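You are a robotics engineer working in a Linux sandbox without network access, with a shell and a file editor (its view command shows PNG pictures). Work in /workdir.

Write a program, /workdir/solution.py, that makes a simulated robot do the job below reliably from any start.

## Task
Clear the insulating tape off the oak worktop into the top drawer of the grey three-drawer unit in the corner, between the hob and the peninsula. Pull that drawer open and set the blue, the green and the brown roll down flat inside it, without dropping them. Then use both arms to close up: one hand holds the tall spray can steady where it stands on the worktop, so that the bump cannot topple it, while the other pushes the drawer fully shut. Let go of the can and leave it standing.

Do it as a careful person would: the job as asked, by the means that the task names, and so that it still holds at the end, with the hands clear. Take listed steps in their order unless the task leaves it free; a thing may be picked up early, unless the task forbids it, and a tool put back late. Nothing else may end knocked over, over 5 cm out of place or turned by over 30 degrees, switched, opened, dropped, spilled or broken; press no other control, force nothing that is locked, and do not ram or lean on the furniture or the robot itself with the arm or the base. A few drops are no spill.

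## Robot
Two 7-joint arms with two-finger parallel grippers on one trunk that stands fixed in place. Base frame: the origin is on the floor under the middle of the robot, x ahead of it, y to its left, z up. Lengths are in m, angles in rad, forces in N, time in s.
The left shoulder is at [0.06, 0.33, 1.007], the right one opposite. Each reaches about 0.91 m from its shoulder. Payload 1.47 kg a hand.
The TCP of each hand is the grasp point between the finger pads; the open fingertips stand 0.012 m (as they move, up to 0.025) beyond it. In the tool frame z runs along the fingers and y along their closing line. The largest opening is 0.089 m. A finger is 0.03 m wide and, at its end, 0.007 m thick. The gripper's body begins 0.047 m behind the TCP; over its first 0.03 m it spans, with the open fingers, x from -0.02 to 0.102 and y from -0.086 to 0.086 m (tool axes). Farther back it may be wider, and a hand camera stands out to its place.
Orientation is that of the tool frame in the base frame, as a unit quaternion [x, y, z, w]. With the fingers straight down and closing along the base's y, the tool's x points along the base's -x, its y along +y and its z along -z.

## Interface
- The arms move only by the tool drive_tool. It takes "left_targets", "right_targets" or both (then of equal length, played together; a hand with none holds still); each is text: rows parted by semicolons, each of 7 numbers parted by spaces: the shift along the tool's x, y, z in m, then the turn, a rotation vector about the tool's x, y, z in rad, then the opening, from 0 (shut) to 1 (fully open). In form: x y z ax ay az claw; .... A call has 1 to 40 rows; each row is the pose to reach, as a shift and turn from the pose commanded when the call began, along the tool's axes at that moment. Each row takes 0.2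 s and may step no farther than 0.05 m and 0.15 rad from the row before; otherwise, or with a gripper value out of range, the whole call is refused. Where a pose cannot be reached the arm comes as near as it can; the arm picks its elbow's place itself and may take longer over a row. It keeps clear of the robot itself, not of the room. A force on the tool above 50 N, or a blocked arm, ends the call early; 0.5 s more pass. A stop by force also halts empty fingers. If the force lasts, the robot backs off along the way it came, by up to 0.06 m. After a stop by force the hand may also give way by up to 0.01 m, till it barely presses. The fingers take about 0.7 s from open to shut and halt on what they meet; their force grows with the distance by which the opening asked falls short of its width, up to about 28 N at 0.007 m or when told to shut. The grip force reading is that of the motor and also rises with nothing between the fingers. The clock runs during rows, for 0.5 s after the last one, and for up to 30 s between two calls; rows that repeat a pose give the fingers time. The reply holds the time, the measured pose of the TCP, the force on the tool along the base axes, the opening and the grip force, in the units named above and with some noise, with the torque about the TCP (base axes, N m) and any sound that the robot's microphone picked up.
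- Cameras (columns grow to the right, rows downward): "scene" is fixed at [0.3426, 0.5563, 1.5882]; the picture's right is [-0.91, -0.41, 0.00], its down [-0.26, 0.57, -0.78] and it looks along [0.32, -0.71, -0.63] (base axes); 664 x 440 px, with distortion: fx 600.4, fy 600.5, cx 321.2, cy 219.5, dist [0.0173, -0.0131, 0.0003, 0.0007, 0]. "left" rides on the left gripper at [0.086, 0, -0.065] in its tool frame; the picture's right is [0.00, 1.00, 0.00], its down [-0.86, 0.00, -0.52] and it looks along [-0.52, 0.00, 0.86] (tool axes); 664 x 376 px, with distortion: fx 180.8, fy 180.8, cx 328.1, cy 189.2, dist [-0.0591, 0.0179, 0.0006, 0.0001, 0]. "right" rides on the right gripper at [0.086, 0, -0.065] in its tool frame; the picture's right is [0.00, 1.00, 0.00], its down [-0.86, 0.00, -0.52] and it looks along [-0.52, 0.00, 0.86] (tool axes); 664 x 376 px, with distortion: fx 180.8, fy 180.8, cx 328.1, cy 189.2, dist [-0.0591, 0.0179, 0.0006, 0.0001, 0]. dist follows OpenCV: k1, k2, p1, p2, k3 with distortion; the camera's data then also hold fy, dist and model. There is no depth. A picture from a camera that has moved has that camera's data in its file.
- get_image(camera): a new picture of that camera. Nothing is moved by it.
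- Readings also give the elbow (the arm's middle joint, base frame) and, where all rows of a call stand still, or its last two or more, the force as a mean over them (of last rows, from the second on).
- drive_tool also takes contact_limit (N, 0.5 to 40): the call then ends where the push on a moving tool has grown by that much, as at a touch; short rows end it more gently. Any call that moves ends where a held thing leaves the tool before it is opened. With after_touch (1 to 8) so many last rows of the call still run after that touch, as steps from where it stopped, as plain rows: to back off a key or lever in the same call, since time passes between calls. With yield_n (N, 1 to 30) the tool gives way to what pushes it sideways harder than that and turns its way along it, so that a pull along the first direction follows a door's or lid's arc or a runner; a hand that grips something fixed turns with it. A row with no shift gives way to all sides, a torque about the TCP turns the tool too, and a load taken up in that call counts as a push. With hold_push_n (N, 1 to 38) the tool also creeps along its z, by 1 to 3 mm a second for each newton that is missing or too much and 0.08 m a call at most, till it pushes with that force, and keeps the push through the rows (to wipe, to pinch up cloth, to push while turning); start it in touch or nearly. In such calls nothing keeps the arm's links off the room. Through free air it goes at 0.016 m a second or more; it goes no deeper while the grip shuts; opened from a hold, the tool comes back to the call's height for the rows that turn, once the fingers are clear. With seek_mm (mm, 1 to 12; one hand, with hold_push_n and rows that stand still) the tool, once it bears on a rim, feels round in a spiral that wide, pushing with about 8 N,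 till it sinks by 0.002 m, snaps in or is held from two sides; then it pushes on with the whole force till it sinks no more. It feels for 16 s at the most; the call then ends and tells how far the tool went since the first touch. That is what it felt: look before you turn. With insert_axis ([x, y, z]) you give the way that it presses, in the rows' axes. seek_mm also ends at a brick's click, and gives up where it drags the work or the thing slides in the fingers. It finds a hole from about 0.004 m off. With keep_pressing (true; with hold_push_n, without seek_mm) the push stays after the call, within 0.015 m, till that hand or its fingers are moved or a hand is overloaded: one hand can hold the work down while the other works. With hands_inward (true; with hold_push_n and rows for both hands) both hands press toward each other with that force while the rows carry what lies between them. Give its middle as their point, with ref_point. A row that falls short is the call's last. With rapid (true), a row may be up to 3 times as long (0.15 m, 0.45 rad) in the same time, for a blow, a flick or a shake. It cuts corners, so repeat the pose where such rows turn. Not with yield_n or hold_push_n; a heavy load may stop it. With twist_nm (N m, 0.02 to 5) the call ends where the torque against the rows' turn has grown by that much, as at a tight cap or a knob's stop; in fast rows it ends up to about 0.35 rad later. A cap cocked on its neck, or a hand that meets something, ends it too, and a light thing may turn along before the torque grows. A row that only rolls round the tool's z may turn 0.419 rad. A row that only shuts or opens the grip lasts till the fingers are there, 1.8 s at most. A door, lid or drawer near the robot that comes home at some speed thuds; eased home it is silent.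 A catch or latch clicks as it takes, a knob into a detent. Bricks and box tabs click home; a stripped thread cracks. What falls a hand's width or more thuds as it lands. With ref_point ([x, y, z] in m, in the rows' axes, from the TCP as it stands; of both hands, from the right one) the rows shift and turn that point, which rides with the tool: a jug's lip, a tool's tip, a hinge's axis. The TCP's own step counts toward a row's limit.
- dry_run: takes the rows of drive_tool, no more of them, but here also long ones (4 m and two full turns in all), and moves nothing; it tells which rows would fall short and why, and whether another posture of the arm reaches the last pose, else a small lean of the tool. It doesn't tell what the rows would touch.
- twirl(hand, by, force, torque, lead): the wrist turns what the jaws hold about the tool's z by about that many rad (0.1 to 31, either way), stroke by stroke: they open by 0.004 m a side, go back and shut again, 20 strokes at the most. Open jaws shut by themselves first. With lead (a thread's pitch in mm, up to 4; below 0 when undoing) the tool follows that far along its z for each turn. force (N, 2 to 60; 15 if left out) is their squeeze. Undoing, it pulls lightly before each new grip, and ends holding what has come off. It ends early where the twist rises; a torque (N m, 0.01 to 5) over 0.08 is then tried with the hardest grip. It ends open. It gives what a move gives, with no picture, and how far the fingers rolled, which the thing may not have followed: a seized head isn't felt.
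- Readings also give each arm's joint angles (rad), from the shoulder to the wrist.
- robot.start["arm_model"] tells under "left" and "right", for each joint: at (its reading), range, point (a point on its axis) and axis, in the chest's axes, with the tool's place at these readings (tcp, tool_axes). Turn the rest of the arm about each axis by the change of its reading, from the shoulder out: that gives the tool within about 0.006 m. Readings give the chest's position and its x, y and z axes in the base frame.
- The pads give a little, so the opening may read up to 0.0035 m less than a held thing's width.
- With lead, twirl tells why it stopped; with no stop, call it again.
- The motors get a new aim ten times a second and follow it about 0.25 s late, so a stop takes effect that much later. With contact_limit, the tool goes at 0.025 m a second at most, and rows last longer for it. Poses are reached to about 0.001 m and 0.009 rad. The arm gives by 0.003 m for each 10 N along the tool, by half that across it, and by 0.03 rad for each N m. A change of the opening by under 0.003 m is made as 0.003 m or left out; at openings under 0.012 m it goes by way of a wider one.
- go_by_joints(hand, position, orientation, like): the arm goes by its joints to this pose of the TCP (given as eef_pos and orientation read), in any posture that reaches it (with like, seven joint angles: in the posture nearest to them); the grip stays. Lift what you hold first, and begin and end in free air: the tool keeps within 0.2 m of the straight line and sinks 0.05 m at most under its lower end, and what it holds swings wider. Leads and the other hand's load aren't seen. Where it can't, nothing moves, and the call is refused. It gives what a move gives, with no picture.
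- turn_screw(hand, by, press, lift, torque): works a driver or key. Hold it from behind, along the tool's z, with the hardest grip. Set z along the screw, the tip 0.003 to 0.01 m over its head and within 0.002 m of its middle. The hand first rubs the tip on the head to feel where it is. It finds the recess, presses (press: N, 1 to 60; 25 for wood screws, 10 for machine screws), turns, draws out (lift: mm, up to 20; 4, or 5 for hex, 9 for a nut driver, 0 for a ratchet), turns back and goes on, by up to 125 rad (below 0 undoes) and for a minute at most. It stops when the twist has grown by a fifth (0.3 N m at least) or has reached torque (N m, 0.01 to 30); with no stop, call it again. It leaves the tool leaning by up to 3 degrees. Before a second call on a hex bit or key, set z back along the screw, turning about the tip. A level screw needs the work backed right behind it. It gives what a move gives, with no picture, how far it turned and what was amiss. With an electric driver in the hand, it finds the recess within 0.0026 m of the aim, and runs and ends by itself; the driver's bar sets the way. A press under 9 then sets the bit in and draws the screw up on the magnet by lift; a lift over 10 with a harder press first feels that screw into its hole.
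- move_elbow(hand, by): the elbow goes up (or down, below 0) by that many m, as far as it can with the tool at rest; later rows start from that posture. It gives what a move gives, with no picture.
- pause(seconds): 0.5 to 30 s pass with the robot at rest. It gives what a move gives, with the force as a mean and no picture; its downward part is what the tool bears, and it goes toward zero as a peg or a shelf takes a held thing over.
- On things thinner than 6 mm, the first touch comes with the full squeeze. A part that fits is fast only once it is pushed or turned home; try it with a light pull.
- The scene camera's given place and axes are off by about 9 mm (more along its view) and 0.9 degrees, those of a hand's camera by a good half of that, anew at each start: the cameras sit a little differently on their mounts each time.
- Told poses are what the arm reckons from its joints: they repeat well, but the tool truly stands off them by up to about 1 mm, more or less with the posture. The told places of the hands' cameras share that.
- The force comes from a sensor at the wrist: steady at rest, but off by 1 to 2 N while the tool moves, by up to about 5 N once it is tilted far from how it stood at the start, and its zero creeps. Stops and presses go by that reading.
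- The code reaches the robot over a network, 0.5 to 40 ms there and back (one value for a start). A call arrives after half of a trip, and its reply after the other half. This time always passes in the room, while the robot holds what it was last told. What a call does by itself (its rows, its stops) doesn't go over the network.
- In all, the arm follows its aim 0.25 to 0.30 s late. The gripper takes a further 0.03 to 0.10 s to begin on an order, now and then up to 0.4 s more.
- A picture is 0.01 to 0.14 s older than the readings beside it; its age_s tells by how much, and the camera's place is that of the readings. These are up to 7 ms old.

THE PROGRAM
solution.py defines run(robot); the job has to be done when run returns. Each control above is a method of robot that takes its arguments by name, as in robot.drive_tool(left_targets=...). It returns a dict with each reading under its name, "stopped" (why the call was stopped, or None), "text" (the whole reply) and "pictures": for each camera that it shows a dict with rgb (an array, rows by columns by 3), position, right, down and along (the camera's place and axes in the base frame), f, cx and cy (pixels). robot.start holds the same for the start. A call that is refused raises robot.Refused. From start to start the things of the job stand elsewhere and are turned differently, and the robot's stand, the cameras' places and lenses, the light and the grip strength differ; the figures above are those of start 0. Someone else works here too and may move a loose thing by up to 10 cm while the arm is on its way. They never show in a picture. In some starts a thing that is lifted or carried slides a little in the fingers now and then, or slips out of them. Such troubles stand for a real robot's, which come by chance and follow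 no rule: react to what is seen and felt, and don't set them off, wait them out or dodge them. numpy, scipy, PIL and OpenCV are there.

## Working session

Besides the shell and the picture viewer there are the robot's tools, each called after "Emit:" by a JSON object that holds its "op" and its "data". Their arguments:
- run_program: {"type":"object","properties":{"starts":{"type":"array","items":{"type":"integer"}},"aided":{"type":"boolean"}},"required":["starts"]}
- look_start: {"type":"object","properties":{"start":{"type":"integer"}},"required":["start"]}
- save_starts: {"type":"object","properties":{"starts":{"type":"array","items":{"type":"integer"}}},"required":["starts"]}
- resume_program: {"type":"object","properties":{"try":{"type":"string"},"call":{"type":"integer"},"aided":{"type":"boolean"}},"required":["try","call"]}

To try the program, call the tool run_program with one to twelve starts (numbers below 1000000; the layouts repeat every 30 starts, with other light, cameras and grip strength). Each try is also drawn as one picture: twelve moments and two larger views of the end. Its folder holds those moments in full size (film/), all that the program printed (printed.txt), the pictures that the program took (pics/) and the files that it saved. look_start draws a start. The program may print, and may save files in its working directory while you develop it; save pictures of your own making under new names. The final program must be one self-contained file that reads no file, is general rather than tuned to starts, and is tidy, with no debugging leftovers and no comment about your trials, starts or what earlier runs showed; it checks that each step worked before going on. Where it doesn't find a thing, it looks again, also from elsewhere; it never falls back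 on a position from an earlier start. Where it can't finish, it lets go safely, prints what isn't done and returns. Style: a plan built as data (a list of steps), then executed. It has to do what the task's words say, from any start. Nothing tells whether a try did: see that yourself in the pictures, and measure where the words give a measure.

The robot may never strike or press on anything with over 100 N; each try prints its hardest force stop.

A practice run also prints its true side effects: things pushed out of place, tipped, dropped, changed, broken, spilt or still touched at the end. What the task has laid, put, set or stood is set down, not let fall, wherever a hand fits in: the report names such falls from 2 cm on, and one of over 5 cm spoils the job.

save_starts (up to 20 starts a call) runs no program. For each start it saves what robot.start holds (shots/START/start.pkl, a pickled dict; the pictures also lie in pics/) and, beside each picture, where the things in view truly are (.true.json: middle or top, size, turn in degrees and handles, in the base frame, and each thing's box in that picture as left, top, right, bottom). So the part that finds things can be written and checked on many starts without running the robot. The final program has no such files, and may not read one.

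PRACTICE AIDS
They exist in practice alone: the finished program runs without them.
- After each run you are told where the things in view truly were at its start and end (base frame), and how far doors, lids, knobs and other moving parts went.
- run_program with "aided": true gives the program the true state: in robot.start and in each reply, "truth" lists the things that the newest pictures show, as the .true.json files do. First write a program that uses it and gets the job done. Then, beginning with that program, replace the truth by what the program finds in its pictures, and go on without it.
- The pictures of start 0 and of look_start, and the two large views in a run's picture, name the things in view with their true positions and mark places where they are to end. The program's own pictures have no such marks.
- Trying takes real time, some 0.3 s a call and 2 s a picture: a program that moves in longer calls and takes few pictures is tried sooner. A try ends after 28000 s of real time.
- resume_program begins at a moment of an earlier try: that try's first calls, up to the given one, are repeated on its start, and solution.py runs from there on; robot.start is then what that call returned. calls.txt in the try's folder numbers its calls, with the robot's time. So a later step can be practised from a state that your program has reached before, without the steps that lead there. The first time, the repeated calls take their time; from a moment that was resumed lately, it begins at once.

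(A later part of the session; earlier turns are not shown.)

```bash
cd /workdir; cat p1_model.py
```

```text
"""Clear three rolls of insulating tape into the corner drawer and shut it, steadying the spray can.

Every motion is first rehearsed on a model of the arm and the room; every place comes from the
cameras or from touch. Places on the counter are given as (in, left, up) from the knob of the
shut drawer: "in" points at the wall, "left" along the worktop toward the hob.
"""
from collections import namedtuple

import cv2
import numpy as np
from scipy import optimize
from scipy.sparse.csgraph import dijkstra
from scipy.spatial.transform import Rotation

HANDS = ("left", "right")
OTHER = {"left": "right", "right": "left"}
UP = np.array([0.0, 0.0, 1.0])
FULL_OPENING = 0.0889

# Sizes of the furniture and the things, in metres.
WORKTOP_TOP, WORKTOP_UNDERSIDE, WORKTOP_EDGE, WORKTOP_DEPTH = 0.910, 0.870, 0.006, 0.60
PENINSULA_EDGE, HOB_EDGE = -0.32, 0.41
KNOB_HEIGHT, KNOB_RADIUS = 0.779, 0.017
PANEL_FACE, PANEL_BACK, PANEL_TOP, PANEL_HALF_WIDTH = 0.030, 0.052, 0.868, 0.272
DRAWER_FLOOR, DRAWER_RIM, DRAWER_FRONT, DRAWER_HALF_WIDTH = 0.728, 0.826, 0.062, 0.235
ROLL_RADIUS, ROLL_HOLE, ROLL_HEIGHT = 0.031, 0.016, 0.019
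CAN_RADIUS, CAN_HEIGHT, CAN_LID = 0.033, 0.199, 0.147

# Boxes (name, low corner, high corner) in counter coordinates; the drawer's ride with it.
FIXED_BOXES = [
    ("worktop", (WORKTOP_EDGE, -1.0, WORKTOP_UNDERSIDE), (0.7, 2.0, WORKTOP_TOP)),
    ("hob", (0.05, HOB_EDGE, WORKTOP_UNDERSIDE), (0.56, 1.0, WORKTOP_TOP + 0.012)),
    ("peninsula", (-2.0, -1.2, 0.0), (0.7, PENINSULA_EDGE + 0.005, WORKTOP_TOP)),
    ("peninsula knobs", (-0.75, -1.2, 0.74), (-0.35, PENINSULA_EDGE + 0.025, 0.84)),
    ("left cupboards", (PANEL_FACE, 0.25, 0.0), (0.7, 2.0, WORKTOP_UNDERSIDE)),
    ("left knobs", (-0.01, 0.48, 0.0), (0.7, 2.0, 0.83)),
    ("corner post", (PANEL_FACE, -0.4, 0.0), (0.7, -0.25, WORKTOP_UNDERSIDE)),
    ("lower drawers", (PANEL_FACE, -0.3, 0.0), (0.7, 0.3, 0.69)),
    ("lower knobs", (-0.01, -0.02, 0.0), (0.7, 0.02, 0.63)),
    ("wall", (WORKTOP_DEPTH, -2.0, 0.0), (1.0, 2.0, 3.0)),
    ("wall cupboards", (0.26, -1.0, 1.345), (1.0, 2.0, 3.0)),
]
DRAWER_BOXES = [
    ("knob", (-0.008, -KNOB_RADIUS, KNOB_HEIGHT - KNOB_RADIUS),
     (PANEL_FACE, KNOB_RADIUS, KNOB_HEIGHT + KNOB_RADIUS)),
    ("panel", (PANEL_FACE, -PANEL_HALF_WIDTH, 0.69), (PANEL_BACK, PANEL_HALF_WIDTH, PANEL_TOP)),
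    ("front wall", (PANEL_BACK - 0.006, -0.255, 0.70), (DRAWER_FRONT, 0.255, DRAWER_RIM)),
    ("left wall", (PANEL_BACK, DRAWER_HALF_WIDTH, 0.70), (0.52, 0.255, DRAWER_RIM)),
    ("right wall", (PANEL_BACK, -0.255, 0.70), (0.52, -DRAWER_HALF_WIDTH, DRAWER_RIM)),
    ("floor", (PANEL_BACK, -0.255, 0.69), (0.52, 0.255, DRAWER_FLOOR)),
]
# The robot's own stand, in the base frame.
PLATE_FRONT, PLATE_HALF_WIDTH = 0.162, 0.465
STAND_BOXES = [
    ("plate", (-0.14, -PLATE_HALF_WIDTH, 0.0), (PLATE_FRONT, PLATE_HALF_WIDTH, 0.742)),
    ("mast", (-0.14, -0.04, 0.0), (-0.06, 0.04, 2.0)),
]

# Balls (link, x, y, z, radius) that cover the upright right arm, from its shoulder.
ARM_BALLS = np.array([
    (0, 0, 0, -0.235, 0.066), (0, 0, 0, -0.15, 0.055), (0, 0, 0, -0.08, 0.058),
    (1, 0, 0.045, 0, 0.072), (1, 0, -0.045, 0, 0.072),
    (2, 0, 0.04, 0.09, 0.066), (2, 0, -0.04, 0.09, 0.066), (2, 0, 0, 0.16, 0.052),
    (3, 0.02, 0, 0.23, 0.054), (3, 0.0525, 0.015, 0.293, 0.060), (3, 0.0525, -0.055, 0.293, 0.064),
    (4, 0.015, -0.065, 0.335, 0.056), (4, -0.025, -0.06, 0.37, 0.055), (4, -0.025, 0, 0.37, 0.052),
    (4, -0.025, 0, 0.42, 0.047), (4, -0.025, 0, 0.46, 0.047),
    (5, -0.025, -0.01, 0.50, 0.046), (5, -0.025, -0.04, 0.535, 0.043), (5, -0.025, -0.053, 0.57, 0.041),
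    (5, -0.025, -0.053, 0.60, 0.041), (5, -0.025, -0.048, 0.6355, 0.045),
    (6, -0.025, -0.015, 0.6355, 0.043), (6, -0.025, 0.015, 0.6355, 0.045), (6, -0.06, 0.005, 0.63, 0.047),
    (6, -0.101, 0, 0.625, 0.047), (6, -0.101, 0, 0.665, 0.043), (6, -0.101, 0, 0.70, 0.043),
    (6, -0.06, 0, 0.672, 0.036), (7, -0.101, 0.044, 0.72, 0.020),
])
# Balls (x, y, z, radius) in the tool frame that cover the gripper's body and its camera.
PALM_BALLS = np.array(
    [(0, y, -0.066, 0.022) for y in (-0.032, -0.011, 0.011, 0.032)]
    + [(x, y, -0.056, 0.011) for x in (-0.011, 0.011) for y in (-0.042, 0.042)]
    + [(0, y, -0.09, 0.030) for y in (-0.023, 0, 0.023)]
    + [(0, -0.012, -0.12, 0.038), (0, 0.012, -0.12, 0.038), (0, 0, -0.15, 0.042)]
    + [(-0.054, y, z, 0.009) for y in (-0.009, 0.009) for z in (-0.087, -0.115)]
    + [(-0.045, 0, -0.101, 0.018), (0.088, 0, -0.072, 0.025), (0.06, 0, -0.095, 0.014)])
ARM_MARGIN, PALM_MARGIN, FINGER_MARGIN = 0.010, 0.004, 0.002
AMPLE = 0.03  # room beyond the margins that counts as plenty

# A straight move of the tool; p, R, width and out (the drawer's travel) hold one entry per
# candidate. touch names what the fingers, and the roll held at this tool-frame pose, may touch.
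Leg = namedtuple("Leg", "p R width touch out held", defaults=((), None, None))
# An upright cylinder in the base frame, and the distance to keep from it.
Post = namedtuple("Post", "xy radius bottom top margin")


class Trouble(Exception):
    """A step could not be done."""


def attitude(heading, tilt, roll=0.0):
    """Tool axes for fingers that lean from straight down toward a heading; roll 0 has the camera on top."""
    angles = np.stack(np.broadcast_arrays(heading, np.pi - np.asarray(tilt), np.pi + np.asarray(roll)), -1)
    return Rotation.from_euler("ZYZ", angles).as_matrix()


def level(heading):
    """The level unit vector of a heading."""
    return np.stack([np.cos(heading), np.sin(heading), np.zeros_like(heading)], -1)


def length(vectors):
    return np.linalg.norm(vectors, axis=-1)


def turn_between(R0, R1):
    """The rotation vector, in base axes, that takes R0 to R1."""
    return Rotation.from_matrix(R1 @ np.swapaxes(R0, -1, -2)).as_rotvec()


def fingertip(width):
    """How far the fingertips stand beyond the TCP at an opening."""
    return np.sqrt(0.055 ** 2 - (np.asarray(width) / 2 - 0.009) ** 2) - 0.030


def tip_reach(width, R, direction):
    """How far the foremost corner of a fingertip lies from the TCP along a direction."""
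    along = direction @ R
    return (0.015 * np.abs(along[..., 0]) + (np.asarray(width) / 2 + 0.007) * np.abs(along[..., 1])
            + fingertip(width) * along[..., 2])


def finger_balls(width):
    """Balls (x, y, z, radius) that cover both fingers, one set per opening."""
    half, tip = width / 2, fingertip(width)
    knuckle = 0.041 + 0.74 * half
    one = [(x, half + 0.0035, tip - 0.0035, 0.004) for x in (-0.0115, 0, 0.0115)]
    one += [(x, half + 0.005, tip - 0.016, 0.007) for x in (-0.009, 0.009)]
    one += [(x, half + 0.007, tip - 0.031, 0.009) for x in (-0.007, 0.007)]
    one += [(0, half + 0.008, tip - 0.047, 0.014), (0, (half + knuckle) / 2 + 0.004, tip - 0.062, 0.013),
            (0, knuckle, -0.040 - 0.78 * half, 0.013), (0, knuckle / 2 + 0.022, -0.064 - 0.48 * half, 0.011)]
    balls = np.stack([np.stack(np.broadcast_arrays(*ball), -1) for ball in one], -2)
    return np.concatenate([balls, balls * (1, -1, 1, 1)], -2)


def hand_balls(p, R, width, held=None):
    """Centres, padded radii and a mask of the parts that grip, for a batch of tool poses."""
    count = len(p)
    parts = [np.broadcast_to(PALM_BALLS + (0, 0, 0, PALM_MARGIN), (count,) + PALM_BALLS.shape)]
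    fingers = finger_balls(np.broadcast_to(width, count).astype(float)) + (0, 0, 0, FINGER_MARGIN)
    parts.append(fingers)
    if held is not None:
        middle, axes = held
        rim = middle + (ROLL_RADIUS - 0.009) * level(np.arange(12) * np.pi / 6) @ axes.T
        parts.append(np.broadcast_to(np.c_[rim, np.full(12, 0.0095 + FINGER_MARGIN)], (count, 12, 4)))
    balls = np.concatenate(parts, 1)
    centres = p[:, None] + balls[..., :3] @ np.swapaxes(R, 1, 2)
    return centres, balls[0, :, 3], np.arange(balls.shape[1]) >= len(PALM_BALLS)


def ball_gap(centres, radii, others, other_radii):
    """The least gap between two sets of balls, for each entry of a batch."""
    a, b = centres.astype(np.float32), others.astype(np.float32)
    square = (a * a).sum(-1)[..., None] + (b * b).sum(-1)[..., None, :] - 2 * a @ np.swapaxes(b, -1, -2)
    gaps = np.sqrt(np.maximum(square, 0)) - (radii[:, None] + other_radii).astype(np.float32)
    return gaps.min((-1, -2))


class Arm:
    """Kinematics of one arm, for batches of joint angles."""

    def __init__(self, start, hand):
        model = start["arm_model"][hand]
        chest, origin = np.array(start["chest axes"]).T, np.array(start["chest position"])
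        self.limits = np.array(model["range"])
        self.side = 1.0 if hand == "left" else -1.0
        self.set_axes(np.array(model["point"]) @ chest.T + origin, np.array(model["axis"]) @ chest.T)
        self.tool_p = chest @ model["tcp"] + origin
        self.tool_R = Rotation.from_matrix(chest @ np.array(model["tool_axes"]).T).as_matrix()
        # Restate the model for the upright arm, so that joint readings can be used as they are.
        upright = self.links(-np.array([model["at"]]))
        tool_p, tool_R = self.tool(upright)
        points, axes = self.joints(upright)
        self.tool_p, self.tool_R = tool_p[0], tool_R[0]
        self.set_axes(points[0], axes[0])
        self.shoulder = self.points[0]
        self.ball_links = ARM_BALLS[:, 0].astype(int)
        self.ball_places = self.shoulder + ARM_BALLS[:, 1:4] * (1, -self.side, 1)

    def set_axes(self, points, axes):
        self.points, self.axes = points, axes / length(axes)[:, None]
        self.cross = np.cross(np.eye(3), self.axes[:, None])

    def links(self, q):
        """The turn and shift of each link, from the base to the hand."""
        sin, cos = np.sin(q)[..., None, None], np.cos(q)[..., None, None]
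        own = np.eye(3) + sin * self.cross + (1 - cos) * (self.cross @ self.cross)
        own_shift = self.points[..., None] - own @ self.points[..., None]
        turns, shifts = [np.broadcast_to(np.eye(3), (len(q), 3, 3))], [np.zeros((len(q), 3, 1))]
        for joint in range(7):
            shifts.append(shifts[-1] + turns[-1] @ own_shift[:, joint])
            turns.append(turns[-1] @ own[:, joint])
        return np.stack(turns, 1), np.stack(shifts, 1)[..., 0]

    def tool(self, links):
        turns, shifts = links
        return turns[:, 7] @ self.tool_p + shifts[:, 7], turns[:, 7] @ self.tool_R

    def joints(self, links):
        turns, shifts = links[0][:, :7], links[1][:, :7]
        return np.einsum("njab,jb->nja", turns, self.points) + shifts, np.einsum("njab,jb->nja", turns, self.axes)

    def pose(self, q):
        return self.tool(self.links(q))

    def step(self, q, p, R, damping):
        """One least joint move toward the poses, as the robot makes it, and the miss before that move."""
        links = self.links(q)
        (now_p, now_R), (points, axes) = self.tool(links), self.joints(links)
        jacobian = np.concatenate([np.cross(axes, now_p[:, None] - points), 0.3 * axes], -1)
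        miss = np.concatenate([p - now_p, 0.3 * turn_between(now_R, R)], -1)
        pull = np.linalg.solve(np.swapaxes(jacobian, 1, 2) @ jacobian + damping * np.eye(6), miss[..., None])
        move = (jacobian @ pull)[..., 0]
        return q + move / np.maximum(1, np.abs(move).max(1, keepdims=True) / 0.5), length(miss)

    def solve(self, p, R, rng):
        """A random elbow-up posture for each pose, and whether it reaches that pose."""
        low, high = (-1.0, -0.7, -1.3, 0.8, -2.8, -1.0, -2.8), (1.0, 1.2, 1.3, 2.6, 2.8, 2.0, 2.8)
        q = rng.uniform(low, high, (len(p), 7))
        q[:, 0] -= self.side * np.arctan2(p[:, 1] - self.shoulder[1], p[:, 0] - self.shoulder[0])
        for damping in np.geomspace(1e-2, 1e-5, 30):
            q, miss = self.step(q, p, R, damping)
            q = (q + np.pi) % (2 * np.pi) - np.pi
            q[:, 3] = np.clip(np.abs(q[:, 3]), 0.5, 3.1)
        return q, (miss < 5e-4) & (self.slack(q) > 0)

    def slack(self, q):
        """How far a posture stays from the joint limits and from the stretched arm."""
        return np.minimum(np.minimum(q - self.limits[:, 0], self.limits[:, 1] - q).min(-1) - 0.10, q[..., 3] - 0.58)

    def balls(self, q, width, held=None):
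        """Centres, padded radii and a mask of the parts that grip: the arm's balls, then the hand's."""
        turns, shifts = links = self.links(q)
        arm = np.einsum("nsab,sb->nsa", turns[:, self.ball_links], self.ball_places) + shifts[:, self.ball_links]
        centres, radii, grips = hand_balls(*self.tool(links), width, held)
        return (np.concatenate([arm, centres], 1), np.r_[ARM_BALLS[:, 4] + ARM_MARGIN, radii],
                np.r_[np.zeros(len(ARM_BALLS), bool), grips])

    def self_gap(self, centres, radii):
        """The least gap between far and near parts of the arm itself."""
        link = np.r_[self.ball_links, np.full(len(radii) - len(ARM_BALLS), 8)]
        pairs = ((link >= 6, link <= 2, 0.0), ((link == 4) | (link == 5), link <= 1, 0.015),
                 (link == 8, (link == 3) | (link == 4), 0.0))
        return np.min([ball_gap(centres[:, a], radii[a], centres[:, b], radii[b]) + spare
                       for a, b, spare in pairs], 0)


class Room:
    """Where the counter, its drawer and the loose things are believed to be."""

    def __init__(self, origin, heading):
        self.origin, self.heading = np.array([origin[0], origin[1], 0.0]), heading
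        self.axes = Rotation.from_rotvec(heading * UP).as_matrix()
        self.inward = self.axes[:, 0]
        self.out = 0.0    # how far the drawer stands out
        self.posts = {}   # loose things by name
        self.stored = {}  # things in the drawer, where they are when it is shut

    def point(self, inward, left, up):
        return self.origin + np.stack(np.broadcast_arrays(inward, left, up), -1) @ self.axes.T

    def local(self, p):
        return (p - self.origin) @ self.axes

    def gap(self, centres, radii, grips, touch=(), out=None):
        """The least gap between the balls and the room (at most AMPLE), for each entry of a batch."""
        out = np.broadcast_to(self.out if out is None else out, len(centres))
        riding = centres + out[:, None, None] * self.inward
        least = np.full(len(centres), AMPLE)
        for points, boxes, posts in ((centres, STAND_BOXES, self.posts), (riding, (), self.stored),
                                     (self.local(centres), FIXED_BOXES, {}), (self.local(riding), DRAWER_BOXES, {})):
            points = points.astype(np.float32)
            low, high = points.min(0), points.max(0)
            solids = [(name, np.array(a), np.array(b), 0.0, 0.0) for name, a, b in boxes]
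            solids += [(name, np.r_[post.xy, post.bottom], np.r_[post.xy, post.top], post.radius, post.margin)
                       for name, post in posts.items()]
            for name, a, b, radius, margin in solids:
                near = length(np.maximum(0, np.maximum(a - high, low - b))) < radii + radius + margin + AMPLE
                if name in touch:
                    near &= ~grips
                    margin = 0.0
                if near.any():
                    beyond = np.maximum(0, np.maximum(a - points[:, near], points[:, near] - b))
                    aside = np.maximum(0, np.hypot(beyond[..., 0], beyond[..., 1]) - radius)
                    least = np.minimum(least, (np.hypot(aside, beyond[..., 2]) - radii[near]).min(1) - margin)
        return least
```

```bash
cd /workdir; cat p2_motion.py; cat dbg.py; cat p3_truth.py
```

```text
# A rehearsed motion: the posture it begins in, its legs, the posture it ends in, and its cost.
Option = namedtuple("Option", "hand q legs q_end cost")
JOINT_SWEEP = np.array([0.8, 0.8, 0.5, 0.6, 0.3, 0.3, 0.12])  # about how far the arm moves per radian


def select(leg, index):
    """The leg of some candidates out of a batch."""
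    def part(value, dims):
        return value[index] if np.ndim(value) > dims else value
    return leg._replace(p=part(leg.p, 1), R=part(leg.R, 2), width=part(leg.width, 0), out=part(leg.out, 0))


def tightness(gap):
    """The cost of passing close to something."""
    return 2.0 * (1 - gap / AMPLE) ** 3


class Body:
    """The robot with its latest readings: rehearses motions on the model and makes them."""

    def __init__(self, robot):
        self.robot, self.state, self.room = robot, dict(robot.start), None
        self.arms = {hand: Arm(robot.start, hand) for hand in HANDS}
        self.aims = {hand: self.pose(hand) for hand in HANDS}
        self.openings = {hand: self.width(hand) for hand in HANDS}
        self.held = dict.fromkeys(HANDS)
        self.rng = np.random.default_rng(0)

    def q(self, hand):
        return np.array(self.state[hand + "_joint angles"])

    def pose(self, hand):
        return np.array(self.state[hand + "_eef_pos"]), Rotation.from_quat(self.state[hand + "_orientation"]).as_matrix()

    def width(self, hand):
        return float(np.clip(self.state[hand + "_opening"], 0, FULL_OPENING))

    def force(self, hand):
        return np.array(self.state[hand + "_contact_force"])

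    def balls(self, hand):
        centres, radii, _ = self.arms[hand].balls(self.q(hand)[None], self.width(hand), self.held[hand])
        return centres[0], radii

    # Rehearsing

    def gap(self, hand, q, width, touch=(), out=None, held=None):
        """The least gap to the room, the arm itself and the other arm, for a batch of postures."""
        centres, radii, grips = self.arms[hand].balls(q, width, held)
        least = self.arms[hand].self_gap(centres, radii)
        centres, radii, grips = centres[:, 5:], radii[5:], grips[5:]
        others, other_radii = self.balls(OTHER[hand])
        beyond = np.maximum(0, np.maximum(centres.min((0, 1)) - others, others - centres.max((0, 1))))
        near = length(beyond) < other_radii + radii.max() + AMPLE
        if near.any():
            least = np.minimum(least, ball_gap(centres, radii, others[near], other_radii[near]) - 0.01)
        return np.minimum(least, self.room.gap(centres, radii, grips, touch, out))

    def rehearse(self, hand, q, legs):
        """Follow the legs from each posture: the least gap on each leg (below 0 if it fails) and the end postures."""
        arm, q = self.arms[hand], q.copy()
        gaps, out = np.full((len(q), len(legs)), -1.0), np.full(len(q), self.room.out)
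        alive = np.arange(len(q))
        for number, leg in enumerate(legs):
            leg, now, track = select(leg, alive), q[alive], []
            p0, R0 = arm.pose(now)
            shift, turn = leg.p - p0, turn_between(R0, leg.R)
            count = int(max(length(shift).max() / 0.012, length(turn).max() / 0.06)) + 1
            shares, smooth = np.arange(1, count + 1) / count, np.ones(len(now), bool)
            for share in shares:
                p, R, before = p0 + share * shift, Rotation.from_rotvec(share * turn).as_matrix() @ R0, now
                for _ in range(2):
                    now, miss = arm.step(now, p, R, 1e-5)
                smooth &= (miss < 0.004) & (np.abs(now - before).max(1) < 0.25)
                smooth &= arm.slack(now) > np.minimum(0, arm.slack(q[alive]) - 0.02)
                track.append(now)
            out_end = out[alive] if leg.out is None else leg.out
            outs = out[alive] + shares[:, None] * (out_end - out[alive])
            q[alive], out[alive] = now, out_end
            widths = np.broadcast_to(leg.width, outs.shape)
            if smooth.any():
                along = self.gap(hand, np.array(track)[:, smooth].reshape(-1, 7), widths[:, smooth].ravel(),
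                                 leg.touch, outs[:, smooth].ravel(), leg.held)
                gaps[alive[smooth], number] = along.reshape(count, -1).min(0)
            alive = alive[gaps[alive, number] >= 0]
            if not len(alive):
                break
        return gaps, q

    def sift(self, hand, legs, cost):
        """The candidates whose corner poses are in reach and leave the hand clear, the best first."""
        index, cost, out = np.arange(len(cost)), np.array(cost, float), None
        for leg in legs:
            out = out if leg.out is None else leg.out
            leg = select(leg._replace(out=out), index)
            p, R = np.broadcast_to(leg.p, (len(index), 3)), np.broadcast_to(leg.R, (len(index), 3, 3))
            wrist = np.einsum("na,nab->nb", self.arms[hand].shoulder - p, R) + (0, 0, 0.247)
            gap = self.room.gap(*hand_balls(p, R, leg.width, leg.held), leg.touch, leg.out)
            cost[index] += tightness(gap) / len(legs)
            index = index[(gap >= 0) & (np.hypot(np.hypot(wrist[:, 0], wrist[:, 1]) - 0.076, wrist[:, 2]) < 0.6465)]
            if not len(index):
                break
        return index[np.argsort(cost[index])]

    def options(self, hand, legs, cost, start=None, batch=300, batches=6):
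        """Rehearse a batch of candidate motions and return those that work, the cheapest first.

        They begin in the posture start or, without one, in any posture at the first leg's pose.
        """
        arm, found = self.arms[hand], []
        order = self.sift(hand, legs, cost)
        if start is None and len(order):
            order = np.resize(order, max(len(order), 2 * batch))
        for first in range(0, min(len(order), batch * batches), batch):
            stride = max(1, len(order) // (batch * batches)) if first else 1
            index = order[first::stride][:batch]
            if start is None:
                entry = select(legs[0], index)
                q, reached = arm.solve(np.broadcast_to(entry.p, (len(index), 3)), entry.R, self.rng)
                q, index = q[reached], index[reached]
            else:
                q = np.tile(start, (len(index), 1))
            if not len(index):
                continue
            gaps, q_end = self.rehearse(hand, q, [select(leg, index) for leg in legs])
            total = cost[index] + (tightness(gaps.min(1)) + tightness(gaps).mean(1)) / 2
            total += 0.25 * length((q - self.q(hand)) * JOINT_SWEEP) + 0.1 * length((q_end - q) * JOINT_SWEEP)
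            total += 0.5 * (1 - np.minimum(0.3, np.minimum(arm.slack(q), arm.slack(q_end))) / 0.3) ** 2
            found += [Option(hand, q[k], [select(leg, index[k]) for leg in legs], q_end[k], total[k])
                      for k in np.flatnonzero(gaps.min(1) >= 0)]
            if len(found) >= 20:
                break
        return sorted(found, key=lambda option: option.cost)

    def route(self, hand, goal, width):
        """Postures between which the joints can run straight from here to the goal, or None."""
        arm, start, held = self.arms[hand], self.q(hand), self.held[hand]
        ends = np.array([start, goal])
        end_gaps = self.gap(hand, ends, width, held=held)

        def clear(a, b, wanted):
            q = np.linspace(a, b, int(np.abs(b - a) @ JOINT_SWEEP / 0.025) + 2)
            away = np.abs(q[:, None] - ends) @ JOINT_SWEEP
            needed = np.minimum(wanted, (end_gaps - 0.002 + 0.05 * away).min(1))
            return (self.gap(hand, q, width, held=held) >= needed).all()

        for wanted, spread in ((0.025, 0.3), (0.02, 0.6), (0.008, 0.5), (0.008, 1.0)):
            shares = np.clip(self.rng.uniform(-0.3, 1.3, (400, 1)), 0, 1)
            q = start + shares * (goal - start) + self.rng.normal(0, spread, (400, 7)) * self.rng.uniform(0.2, 1, (400, 1))
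            q = np.r_[ends, q[(arm.slack(q) > 0) & (self.gap(hand, q, width, held=held) > wanted)]]
            weights = length((q[:, None] - q) * np.maximum(JOINT_SWEEP, 0.3)) ** 1.1 + 0.15
            checked = set()
            for _ in range(250):
                before, path = dijkstra(weights, indices=0, return_predecessors=True)[1], [1]
                while before[path[-1]] >= 0:
                    path.append(before[path[-1]])
                if path[-1] != 0:
                    break
                for a, b in zip(path, path[1:]):
                    if (a, b) not in checked and not clear(q[a], q[b], wanted):
                        weights[a, b] = weights[b, a] = np.inf
                        break
                    checked.add((a, b))
                else:
                    return list(q[path[::-1]])
        return None

    # Moving

    def note(self, reply, hand, aim=None):
        """Keep the readings, and the pose that the hand is now told to hold."""
        self.state.update(reply)
        p, R = self.pose(hand)
        if aim is not None and not reply["stopped"] and length(aim[0] - p) < 0.004:
            p, R = (p + aim[0]) / 2, Rotation.from_rotvec(turn_between(R, aim[1]) / 2).as_matrix() @ R
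        self.aims[hand] = (p, R)
        DBG(self, reply, hand, aim)
        return not reply["stopped"]

    def drive(self, hand, steps, aim, **feel):
        opening = np.clip(self.openings[hand] / FULL_OPENING, 0, 1)
        rows = ";".join(" ".join(f"{value:.5f}" for value in (*step, opening)) for step in steps)
        reply = self.robot.drive_tool(**{hand + "_targets": rows}, **feel)
        return self.note(reply, hand, None if "yield_n" in feel else aim)

    def line(self, hand, p, R=None, speed=0.12, **feel):
        """Move straight to a pose, easing in and out. False if the move was stopped."""
        p0, R0 = self.aims[hand]
        R = R0 if R is None else R
        step = np.r_[p - p0, turn_between(R0, R)].reshape(2, 3) @ R0
        count = int(min(39, max(length(step[0]) / speed, length(step[1]) / 0.45) / 0.2)) + 1
        shares = np.arange(1, count + 1) / count
        if "contact_limit" not in feel:
            shares -= 0.07 * np.sin(2 * np.pi * shares)
        return self.drive(hand, shares[:, None] * step.ravel(), (p, R), **feel)

    def grip(self, hand, width, rows=1, **feel):
        """Drive the fingers to an opening; returns the opening reached."""
        self.openings[hand] = width
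        self.drive(hand, np.zeros((rows, 6)), self.aims[hand], **feel)
        return self.width(hand)

    def hop(self, hand, goal, depth=0):
        """Run the joints straight to a posture, in parts short enough to keep the tool near a line."""
        arm = self.arms[hand]
        q = np.linspace(self.q(hand), goal, 11)
        p, R = arm.pose(q)
        bow, sag = length(p - np.linspace(p[0], p[-1], 11)).max(), min(p[0, 2], p[-1, 2]) - p[:, 2].min()
        if depth < 4 and (bow > 0.08 or sag > 0.025 or np.abs(q[-1] - q[0]).max() > 1.6):
            return self.hop(hand, q[5], depth + 1) and self.hop(hand, goal, depth + 1)
        try:
            reply = self.robot.go_by_joints(hand=hand, position=p[-1].tolist(), like=goal.tolist(),
                                            orientation=Rotation.from_matrix(R[-1]).as_quat().tolist())
        except self.robot.Refused as refusal:
            print("DBG refused", refusal)
            return False
        return self.note(reply, hand, (p[-1], R[-1])) and np.abs(self.q(hand) - goal).max() < 0.4

    def travel(self, hand, goal, width, watch=None):
        """Go round whatever is in the way to a posture. watch is called on the way and may call the trip off."""
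        path = self.route(hand, goal, max(width, self.width(hand)))
        if path is None:
            return False
        if self.held[hand] is None and abs(width - self.width(hand)) > 0.003:
            self.grip(hand, width)
        for q in path[1:]:
            if np.abs(q - self.q(hand)).max() > 0.02 and not self.hop(hand, q):
                return False
            if watch and q is not path[-1] and not watch():
                return False
        return True


import pickle as _pk, time as _tm
_T0=_tm.time(); _PICS=[]
def LOGF(s):
    with open('trace.txt','a') as f: f.write(f'[{_tm.time()-_T0:5.0f}] {s}\n')
def DBG(body, r, h, aim):
    p=np.array(r[h+'_eef_pos']);loc=body.room.local(p) if body.room else p
    LOGF(f"{h[0]} t{r['time']} loc{np.round(loc,3).tolist()} e{'' if aim is None else np.round(1000*(p-aim[0]),1).tolist()} F{r[h+'_contact_force']} w{r[h+'_opening']} q{np.round(r[h+'_joint angles'],2).tolist()} {(r['stopped'] or '')[:150]} {[l for l in r['text'].splitlines() if 'sound' in l or 'heard' in l] or ''}")
def DBGPIC(body, camera, tag, truth):
    _PICS.append(dict(camera=camera,tag=tag,truth=truth,state={k:v for k,v in body.state.items() if k not in('pictures','truth','text')},out=body.room.out if body.room else 0))
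    _pk.dump(_PICS,open('pics.pkl','wb'))


class Eyes:
    def __init__(self, robot, body):
        self.robot, self.body = robot, body
        self.truth = robot.start["truth"]
    def find_counter(self):
        d = [t for t in self.truth if t["name"] == "upper corner drawer" and "axis" in t][0]
        return Room(d["handles"][0], np.arctan2(-d["axis"][1], -d["axis"][0]))
    def look(self, hand=None, tag=""):
        room = self.body.room
        for camera in ([hand] if hand else ["scene", "left", "right"]):
            self.truth = self.robot.get_image(camera=camera)["truth"]
            DBGPIC(self.body, camera, tag, self.truth)
            for t in self.truth:
                name = t["name"].split()[0]
                if "insulating" in t["name"] and name not in room.stored and t["centre"][2] > 0.9 and not any(h is not None for h in self.body.held.values()):
                    room.posts[name] = Post(np.array(t["centre"][:2]), ROLL_RADIUS, WORKTOP_TOP, WORKTOP_TOP + ROLL_HEIGHT, 0.0)
                if t["name"] == "spray can":
                    room.posts["can"] = Post(np.array(t["centre"][:2]), CAN_RADIUS, WORKTOP_TOP, WORKTOP_TOP + CAN_HEIGHT, 0.008)
    def refine_knob(self, hand):
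        self.look(hand, "knob")
    def map_drawer(self, hand):
        self.look(hand, "drawer")
        room = self.body.room
        for k, t in enumerate(self.truth):
            if t["name"].startswith("roll of"):
                room.stored[k] = Post((t["centre"] + room.out * room.inward)[:2], t["size"][0] / 2, DRAWER_FLOOR, DRAWER_FLOOR + 0.027, 0.003)
```

```bash
cd /workdir; cat p4_job.py; cat util.py; cat pm.py
```

```text
ROLLS = ("blue", "green", "brown")
ROLL_GRIPPED = (2 * ROLL_RADIUS - 0.008, 2 * ROLL_RADIUS + 0.004)
DRAWER_TRAVEL = 0.285


def grasp_pose(xy, floor, heading, tilt, roll):
    """The TCP pose that has the lowest corners of the pads beside a lying roll, just off the floor."""
    tip, R = fingertip(2 * ROLL_RADIUS - 0.002), attitude(heading, tilt, roll)
    ahead = tip * np.sin(tilt) - 0.015 * np.cos(tilt) + 0.015 * (1 - tilt / (np.pi / 4))
    above = 0.0035 + tip * np.cos(tilt) + 0.015 * np.sin(tilt)
    return np.r_[xy, floor] - ahead[:, None] * level(heading) + above[:, None] * UP, R


class Job:
    """The steps of the job. Each raises Trouble unless it has seen or felt that it worked."""

    def __init__(self, robot):
        self.body = Body(robot)
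        self.eyes = Eyes(robot, self.body)
        self.rng = self.body.rng
        self.room = None
        self.holder = None

    def uniform(self, low, high, count):
        return self.rng.uniform(low, high, count)

    def enter(self, options, tries=4):
        """Go to where the best option that can be got to begins, and return that option."""
        for option in sorted(options, key=lambda option: option.cost)[:tries]:
            if self.body.travel(option.hand, option.q, option.legs[0].width):
                return option
        return None

    def park(self, hand):
        """Draw a hand back, high beside its shoulder."""
        body, arm, count = self.body, self.body.arms[hand], 300
        heading = arm.side * self.uniform(0.0, 0.9, count)
        p = arm.shoulder + self.uniform(0.2, 0.3, (count, 1)) * level(heading) + self.uniform(0.2, 0.3, (count, 1)) * UP
        if length(body.pose(hand)[0] - p).min() < 0.03:
            return
        R = attitude(heading + self.uniform(-0.8, 0.8, count), self.uniform(0.3, 1.0, count))
        if not self.enter(body.options(hand, [Leg(p, R, FULL_OPENING)], 0.5 * np.abs(heading - arm.side * 0.6))):
            raise Trouble(f"the {hand} hand could not draw back")

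    def survey(self):
        self.room = self.body.room = self.eyes.find_counter()
        self.eyes.look()

    # Opening the drawer

    def travel_wanted(self):
        """How far the drawer may come out and still keep clear of the robot's stand."""
        outs = np.arange(0.1, DRAWER_TRAVEL + 0.001, 0.005)
        front = self.room.point(PANEL_FACE - outs[:, None], np.linspace(-1, 1, 21) * PANEL_HALF_WIDTH, 0)
        fouls = ((front[..., 0] < PLATE_FRONT + 0.018) & (np.abs(front[..., 1]) < PLATE_HALF_WIDTH + 0.018)).any(1)
        return outs[~fouls].max(initial=0.1)

    def knob_options(self, hand, start=None, count=1500):
        room, wanted = self.room, self.travel_wanted()
        R = attitude(room.heading, self.uniform(0.8, 1.35, count), np.pi * (self.rng.random(count) < 0.7))
        if start is not None:
            R = np.broadcast_to(self.body.aims[hand][1], R.shape)
        out = np.minimum(wanted, np.maximum(room.out, self.uniform(0.125, wanted + 0.1, count)))
        grip = room.point(PANEL_FACE - 0.004 - tip_reach(0.034, R, room.inward), 0, KNOB_HEIGHT)
        here, pulled, touch = grip - room.out * room.inward, grip - out[:, None] * room.inward, ("knob", "panel")
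        legs = [Leg(here - 0.07 * room.inward, R, FULL_OPENING), Leg(here, R, 0.065, touch),
                Leg(pulled, R, 0.034, touch, out), Leg(pulled - 0.035 * R[..., 2] + 0.02 * UP, R, 0.065, touch)]
        return self.body.options(hand, legs, 4 * (wanted - out) + 0.3 * (out < wanted), start)

    def pull_knob(self):
        body, room = self.body, self.room
        self.park("left")
        for _ in range(4):
            option = self.enter(self.knob_options("right") or self.knob_options("left"))
            if not option:
                continue
            hand = option.hand
            self.eyes.refine_knob(hand)
            approach, grip, pull, leave = (self.knob_options(hand, body.q(hand)) or [option])[0].legs
            body.line(hand, grip.p - 0.025 * room.inward, grip.R)
            body.grip(hand, grip.width)
            if room.out == 0:
                if body.line(hand, grip.p + 0.025 * room.inward, contact_limit=4):
                    body.line(hand, approach.p)
                    continue
                p, R = body.pose(hand)
                deeper = room.local(p)[0] + tip_reach(grip.width, R, room.inward) - PANEL_FACE
                print("DBG panel deeper", deeper)
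                room.origin = room.origin + deeper * room.inward
                grip = grip._replace(p=grip.p + deeper * room.inward)
            body.line(hand, grip.p, speed=0.04)
            if abs(body.grip(hand, 0, rows=5, yield_n=3) - 2 * KNOB_RADIUS) < 0.006:
                begin = body.pose(hand)[0]
                body.line(hand, begin - (pull.out - room.out) * room.inward, speed=0.06, yield_n=8)
                if abs(body.width(hand) - 2 * KNOB_RADIUS) < 0.006:
                    room.out += (begin - body.pose(hand)[0]) @ room.inward
            body.grip(hand, leave.width)
            body.line(hand, body.pose(hand)[0] + leave.p - pull.p)
            if room.out > 0.115:
                return
        raise Trouble("the drawer did not come open")

    def hook_options(self, hand, count=2000):
        room, wanted = self.room, self.travel_wanted()
        R = attitude(room.heading + np.pi / 2 * self.rng.integers(0, 4, count), 0.0)
        left, behind = self.uniform(-0.17, 0.17, count), PANEL_BACK + tip_reach(0.0, R, -room.inward)
        height, play = DRAWER_RIM + 0.012 + fingertip(0.0), 0.012

        def at(out, slack, rise):
            return room.point(behind - out + slack, left, height + rise)
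        legs = [Leg(at(room.out, play, 0.09), R, 0.0), Leg(at(room.out, play, 0), R, 0.0),
                Leg(at(wanted, 0, 0), R, 0.0, ("panel",), wanted), Leg(at(wanted, play, 0), R, 0.0, ("panel",)),
                Leg(at(wanted, play, 0.09), R, 0.0)]
        return self.body.options(hand, legs, 2 * np.abs(left))

    def draw_wide(self):
        body, room = self.body, self.room
        if room.out > self.travel_wanted() - 0.02:
            return
        option = self.enter(self.hook_options("right"))
        if not option:
            self.park("right")
            option = self.enter(self.hook_options("left"))
        if not option:
            raise Trouble("no hand can draw the drawer wide")
        hand, (above, behind, pull, free, rise) = option.hand, option.legs
        body.line(hand, above.p, above.R)
        if body.line(hand, behind.p, contact_limit=6):
            body.line(hand, pull.p, speed=0.06)
            room.out = pull.out - (body.pose(hand)[0] - pull.p) @ room.inward
            body.line(hand, body.pose(hand)[0] + free.p - pull.p)
        body.line(hand, np.r_[body.pose(hand)[0][:2], rise.p[2]])

    def view_options(self, hand, target, distances, steepest, count=3000):
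        """Poses from which the hand's camera sees a point from above, clear of the fingers."""
        R = attitude(self.uniform(-np.pi, np.pi, count), self.uniform(0, 1.1, count), np.pi * self.rng.integers(0, 2, count))
        pitch = self.uniform(0.2, 0.5, count)
        sight = np.einsum("nab,nb->na", R, np.c_[-np.sin(pitch), np.zeros(count), np.cos(pitch)])
        p = target - self.uniform(*distances, (count, 1)) * sight - R @ (0.086, 0, -0.065)
        slant = np.arccos(-sight[:, 2])
        keep = slant < steepest
        return self.body.options(hand, [Leg(p[keep], R[keep], FULL_OPENING)], slant[keep])

    def inspect_drawer(self):
        room = self.room
        middle = room.point((DRAWER_FRONT - room.out) / 2, -0.02, DRAWER_FLOOR)
        option = self.enter(self.view_options("right", middle, (0.36, 0.42), 0.3))
        if not option:
            raise Trouble("no view into the drawer")
        self.eyes.map_drawer(option.hand)

    # Stowing a roll

    def grasp_options(self, name, hand, start=None, count=6000):
        post = self.room.posts[name]
        heading, tilt = self.uniform(-np.pi, np.pi, count), self.uniform(0, 1.05, count)
        roll = np.pi * ((tilt < 0.4) & (self.rng.random(count) < 0.3))
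        width = self.rng.choice([FULL_OPENING, 0.081, 0.075], count)
        cost = 1.5 * (tilt / 1.05) ** 3 + 25 * (FULL_OPENING - width)
        p, R = grasp_pose(post.xy, post.bottom, heading, tilt, roll)
        above = p - self.uniform(0.02, 0.07, (count, 1)) * R[..., 2] + self.uniform(0.035, 0.06, (count, 1)) * UP
        legs = [Leg(above, R, width), Leg(p, R, width, (name, "worktop"))]
        return self.body.options(hand, legs, cost, start)

    def carry_options(self, name, hand, q, held, count=8000):
        """Ways to carry a level roll from a posture to a free spot of the drawer's floor, and to come away."""
        room, (middle, _) = self.room, held
        (p,), (R,) = self.body.arms[hand].pose(q[None])
        here = room.local(p + R @ middle)
        turn = self.uniform(-2.8, 2.8, count)
        R_end = Rotation.from_rotvec(turn[:, None] * UP).as_matrix() @ R
        share = self.uniform(0, 1, count)
        R_via = Rotation.from_rotvec((share * turn)[:, None] * UP).as_matrix() @ R
        deep, left = self.uniform(0.10, room.out + 0.04, count), self.uniform(-0.2, 0.2, count)
        spot = np.c_[deep - room.out, left, np.full(count, DRAWER_FLOOR + ROLL_HEIGHT / 2)]
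        low = spot + 0.03 * UP
        over = np.c_[low[:, :2] + self.rng.normal(0, 0.03, (count, 2)), np.full(count, WORKTOP_TOP + 0.045)]
        lifted = np.r_[here[:2], max(here[2], WORKTOP_TOP + 0.045)]
        via = lifted + self.uniform(0, 1, (count, 1)) * (over - lifted) + self.rng.normal(0, 0.06, (count, 3)) * (1, 1, 0)
        via[:, 2] += 0.2 * self.uniform(0, 1, count) ** 4
        # All the way there is worktop or drawer under the roll.
        way = np.concatenate([np.linspace(lifted + 0 * via, via, 8), np.linspace(via, over, 8)])
        under = (way[..., 0] > 0.03) | ((np.abs(way[..., 1]) < 0.2) & (way[..., 0] > DRAWER_FRONT + 0.03 - room.out))
        cost = (length(via - lifted) + length(over - via) + 2 * (via[:, 2] - lifted[2]) + 2 * length((over - low)[:, :2])
                + 0.1 * np.abs(turn) + 5 * (left + DRAWER_HALF_WIDTH) + 2 * deep + 1.5 * ~under.all(0))

        def at(place, axes):
            return room.point(*place.T) - axes @ middle
        carried, loose = 2 * ROLL_RADIUS, 0.076
        legs = [Leg(at(lifted, R), R, carried, (name, "worktop"), held=held),
                Leg(at(via, R_via), R_via, carried, (name,), held=held),
                Leg(at(over, R_end), R_end, carried, (name,), held=held),
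                Leg(at(low, R_end), R_end, loose, held=held),
                Leg(at(spot, R_end), R_end, loose, ("floor",), held=held)]
        return self.body.options(hand, legs, cost, q, batch=150)

    def held_pose(self, name, p, R):
        """Where a lying roll is in the frame of a tool at this pose."""
        post = self.room.posts[name]
        return (np.r_[post.xy, post.bottom + ROLL_HEIGHT / 2] - p) @ R, R.T

    def stow_options(self, name, hand):
        """Grasps after which the roll can also be set down in the drawer."""
        found = []
        grasps = self.grasp_options(name, hand)
        for grasp in grasps[:2] + grasps[2::max(1, len(grasps) // 6)]:
            if found and grasp.cost > min(cost for cost, _ in found) + 0.5 and len(found) > 1:
                break
            carries = self.carry_options(name, hand, grasp.q_end, self.held_pose(name, *grasp.legs[1][:2]))
            if carries:
                found.append((grasp.cost, grasp._replace(cost=grasp.cost + carries[0].cost)))
        return [grasp for _, grasp in found]

    def stow(self, name):
        body, room = self.body, self.room
        for _ in range(5):
            self.eyes.look()
            hands = sorted(HANDS, key=lambda hand: length(body.arms[hand].shoulder[:2] - room.posts[name].xy))
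            for hand in hands:
                self.park(OTHER[hand])
                option = self.enter(self.stow_options(name, hand))
                if option:
                    break
            else:
                continue
            before = room.posts[name].xy
            self.eyes.look(hand)
            shift = np.r_[room.posts[name].xy - before, 0]
            above, grasp = (leg._replace(p=leg.p + shift) for leg in option.legs)
            if length(shift) > 0.02 or body.rehearse(hand, body.q(hand)[None], [above, grasp])[0].min() < -0.002:
                print("DBG moved", name, shift)
                continue
            body.line(hand, above.p, above.R)
            down = body.line(hand, grasp.p, contact_limit=5)
            self.eyes.look(hand)
            if not down or length(room.posts[name].xy - before - shift[:2]) > 0.01 or not ROLL_GRIPPED[0] < body.grip(hand, 0) < ROLL_GRIPPED[1]:
                print("DBG missed", name, down, body.width(hand))
                body.grip(hand, grasp.width)
                body.line(hand, above.p)
                continue
            held = self.held_pose(name, *body.pose(hand))
            carries = self.carry_options(name, hand, body.q(hand), held)
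            if not carries:
                print("DBG no carry")
                body.grip(hand, grasp.width)
                body.line(hand, above.p)
                continue
            lift, via, over, low, spot = carries[0].legs
            body.held[hand] = held
            lying = room.posts.pop(name)
            for leg in (lift, via, over, low):
                body.line(hand, leg.p, leg.R, speed=0.08, **({"contact_limit": 10} if leg is low else {}))
                self.eyes.look(hand, "held")
                if body.width(hand) < ROLL_GRIPPED[0]:
                    raise Trouble("slipped")
            touched = not body.line(hand, spot.p - 0.012 * UP, contact_limit=4)
            print("DBG touched", touched, body.pose(hand)[0] - spot.p)
            body.grip(hand, spot.width)
            body.held[hand] = None
            p, R = body.pose(hand)
            room.stored[name] = lying._replace(xy=(p + R @ held[0] + room.out * room.inward)[:2],
                                               bottom=DRAWER_FLOOR, top=DRAWER_FLOOR + ROLL_HEIGHT)
            body.line(hand, low.p, speed=0.05)
            body.line(hand, over.p, speed=0.08)
            self.eyes.look(hand)
            return
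        raise Trouble(f"the {name} roll could not be picked up")

    # Closing up

    def can_options(self, hand, start=None, count=5000):
        xy = self.room.posts["can"].xy
        heading, tilt = self.uniform(-np.pi, np.pi, count), self.uniform(0.9, 1.6, count)
        R = attitude(heading, tilt, np.pi * self.rng.integers(0, 2, count))
        height = self.uniform(0.075, CAN_LID - 0.022, count)
        p = np.r_[xy, WORKTOP_TOP] + height[:, None] * UP - self.uniform(0, 0.008, (count, 1)) * level(heading)
        before = p - self.uniform(0.085, 0.11, (count, 1)) * level(heading) + self.uniform(0, 0.04, (count, 1)) * UP
        legs = [Leg(before, R, FULL_OPENING), Leg(p, R, FULL_OPENING, ("can",))]
        return self.body.options(hand, legs, 0.5 * np.abs(tilt - 1.4), start)

    def hold_can(self):
        body, room, hand = self.body, self.room, "left"
        self.park(OTHER[hand])
        for _ in range(5):
            self.eyes.look()
            option = self.enter(self.can_options(hand))
            if not option:
                continue
            before = room.posts["can"].xy
            self.eyes.look(hand)
            shift = np.r_[room.posts["can"].xy - before, 0]
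            if length(shift) > 0.02:
                print("DBG moved can", shift)
                continue
            front, grasp = (leg._replace(p=leg.p + shift) for leg in option.legs)
            body.line(hand, front.p, front.R)
            body.line(hand, (front.p + grasp.p) / 2, speed=0.05)
            self.eyes.look(hand)
            body.line(hand, grasp.p, speed=0.04)
            self.eyes.look(hand)
            if abs(body.grip(hand, 0) - 2 * CAN_RADIUS) < 0.006:
                self.holder = (hand, front.p - grasp.p)
                return
            body.grip(hand, FULL_OPENING)
            body.line(hand, front.p, speed=0.05)
        raise Trouble("the can could not be taken hold of")

    def push_options(self, hand, count=6000):
        room = self.room
        heading, roll = room.heading + self.rng.normal(0, 0.25, count), np.pi / 2 * self.rng.integers(0, 4, count)
        tilt_end = self.uniform(0.8, 1.4, count)
        tilt = np.where(self.rng.random(count) < 0.4, tilt_end, self.uniform(0.2, tilt_end, count))
        left, height = self.uniform(-0.2, 0.2, count), self.uniform(0.76, 0.845, count)

        def at(out, tilt, slack=0.0):
            R = attitude(heading, tilt, roll)
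            tip = room.point(PANEL_FACE - out - slack, left, height)
            return tip - tip_reach(0.0, R, room.inward)[:, None] * room.inward - fingertip(0.0) * R[..., 2:, 2] * UP, R
        touch, ease = ("panel",), min(0.03, room.out)
        legs = [Leg(*at(room.out, tilt, 0.025), 0.0), Leg(*at(room.out, tilt), 0.0, touch),
                Leg(*at(ease, tilt_end), 0.0, touch, ease), Leg(*at(0.0, tilt_end), 0.0, touch, 0.0),
                Leg(*at(0.0, tilt_end, 0.06), 0.0, touch)]
        return self.body.options(hand, legs, 2 * np.abs(left) + 0.5 * (tilt_end - tilt) + np.abs(heading - room.heading))

    def push_shut(self):
        body, room, hand = self.body, self.room, OTHER[self.holder[0]]
        option = self.enter(self.push_options(hand))
        if not option:
            raise Trouble("no way to push the drawer")
        front, touch, near, home, away = option.legs
        body.line(hand, touch.p, touch.R, speed=0.04)
        body.line(hand, near.p, near.R, speed=0.06)
        for force in (10, 25, 38):
            stopped = not body.line(hand, home.p + 0.012 * room.inward, contact_limit=force)
            room.out = max(0.0, (home.p - body.pose(hand)[0]) @ room.inward)
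            print("DBG pushed", force, stopped, (home.p - body.pose(hand)[0]) @ room.inward)
            if stopped and room.out < 0.003:
                break
        body.line(hand, away.p)
        if room.out >= 0.003:
            raise Trouble("the drawer is not fully shut")

    def release_can(self):
        body, (hand, back) = self.body, self.holder
        body.grip(hand, FULL_OPENING)
        self.holder = None
        body.line(hand, body.aims[hand][0] + back, speed=0.05)

    def withdraw(self):
        for hand in HANDS:
            self.park(hand)
        self.eyes.look()


PLAN = [
    ("look over the worktop", Job.survey, ()),
    ("pull the drawer open by its knob", Job.pull_knob, ()),
    ("draw the drawer wide", Job.draw_wide, ()),
    ("look for room in the drawer", Job.inspect_drawer, ()),
    *((f"set the {name} roll in the drawer", Job.stow, (name,)) for name in ROLLS),
    ("hold the spray can", Job.hold_can, ()),
    ("push the drawer shut", Job.push_shut, ()),
    ("let go of the can", Job.release_can, ()),
    ("draw both hands back", Job.withdraw, ()),
]


def run(robot):
    job = Job(robot)
    for number, (what, step, arguments) in enumerate(PLAN):
        try:
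            LOGF("== " + what)
            step(job, *arguments)
        except (Trouble, robot.Refused) as trouble:
            print(f"Stopped: {trouble}. Not done: " + "; ".join(entry[0] for entry in PLAN[number:]) + ".")
            return
    print("Done.")
import pickle,json,numpy as np,cv2
from scipy.spatial.transform import Rotation as Rot
def load(i):
    s=pickle.load(open(f'shots/{i}/start.pkl','rb'))
    T={}
    for c in ['scene','left','right']:
        for t in json.load(open(f'shots/{i}/pics/000_{c}.true.json'))['things']: T[t['name']]=t
    return s,T
def loadpic(p):
    d=json.load(open(p.replace('.png','.json')))
    d={k:(np.array(v) if isinstance(v,list) else v) for k,v in d.items()}
    d['rgb']=cv2.imread(p)[:,:,::-1].copy()
    return d
def proj(c,P):
    P=np.asarray(P,float); d=P-c['position']
    x=d@c['right'];y=d@c['down'];z=d@c['along']
    z=np.where(z>1e-3,z,np.nan)
    x=x/z;y=y/z;k1,k2,p1,p2,k3=c['dist'];r=x*x+y*y
    g=1+k1*r+k2*r*r+k3*r**3
    return np.stack([c['f']*(x*g+2*p1*x*y+p2*(r+2*x*x))+c['cx'],c['fy']*(y*g+p1*(r+2*y*y)+2*p2*x*y)+c['cy']],-1)
def warp(c,O,A,B,ra,rb,res):
    a=np.arange(ra[0],ra[1],res);b=np.arange(rb[0],rb[1],res)
    P=np.array(O)+a[None,:,None]*np.array(A)+b[:,None,None]*np.array(B)
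    uv=np.nan_to_num(proj(c,P),nan=-1).astype(np.float32)
    return cv2.remap(c['rgb'][:,:,::-1],uv[...,0],uv[...,1],cv2.INTER_CUBIC)
def grid(im,ra,rb,res,step):
    im=im.copy()
    for a in np.arange(np.ceil(ra[0]/step),ra[1]/step)*step:
        x=int(round((a-ra[0])/res)); im[::3,min(x,im.shape[1]-1)]=(0,255,0); cv2.putText(im,f'{a*100:.0f}',(x+1,10),0,0.35,(0,0,255),1)
    for b in np.arange(np.ceil(rb[0]/step),rb[1]/step)*step:
        y=int(round((b-rb[0])/res)); im[min(y,im.shape[0]-1),::3]=(0,255,0); cv2.putText(im,f'{b*100:.0f}',(0,y-1),0,0.35,(0,0,255),1)
    return im
def frame(T):
    d=T['upper corner drawer']; n=-np.array(d['axis'],float); n/=np.linalg.norm(n)
    return np.array(d['handles'][0])*[1,1,0],n,np.array([-n[1],n[0],0])
import sys,cv2,numpy as np
out=sys.argv[1];nc=int(sys.argv[2]);ims=[]
for p in sys.argv[3:]:
    im=cv2.imread(p);H=440 if any('scene' in a or 'film' in a for a in sys.argv[3:]) else 376
    if im.shape[1]!=664: im=cv2.resize(im,(664,im.shape[0]*664//im.shape[1]))
    im=im[:H];im=np.vstack([im,np.zeros((H-im.shape[0],664,3),np.uint8)])
    cv2.putText(im,p.split('/')[-1][:-4],(5,20),0,0.6,(0,255,255),1);ims.append(im)
while len(ims)%nc: ims.append(ims[0]*0)
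cv2.imwrite(out,np.vstack([np.hstack(ims[k:k+nc]) for k in range(0,len(ims),nc)]))
```

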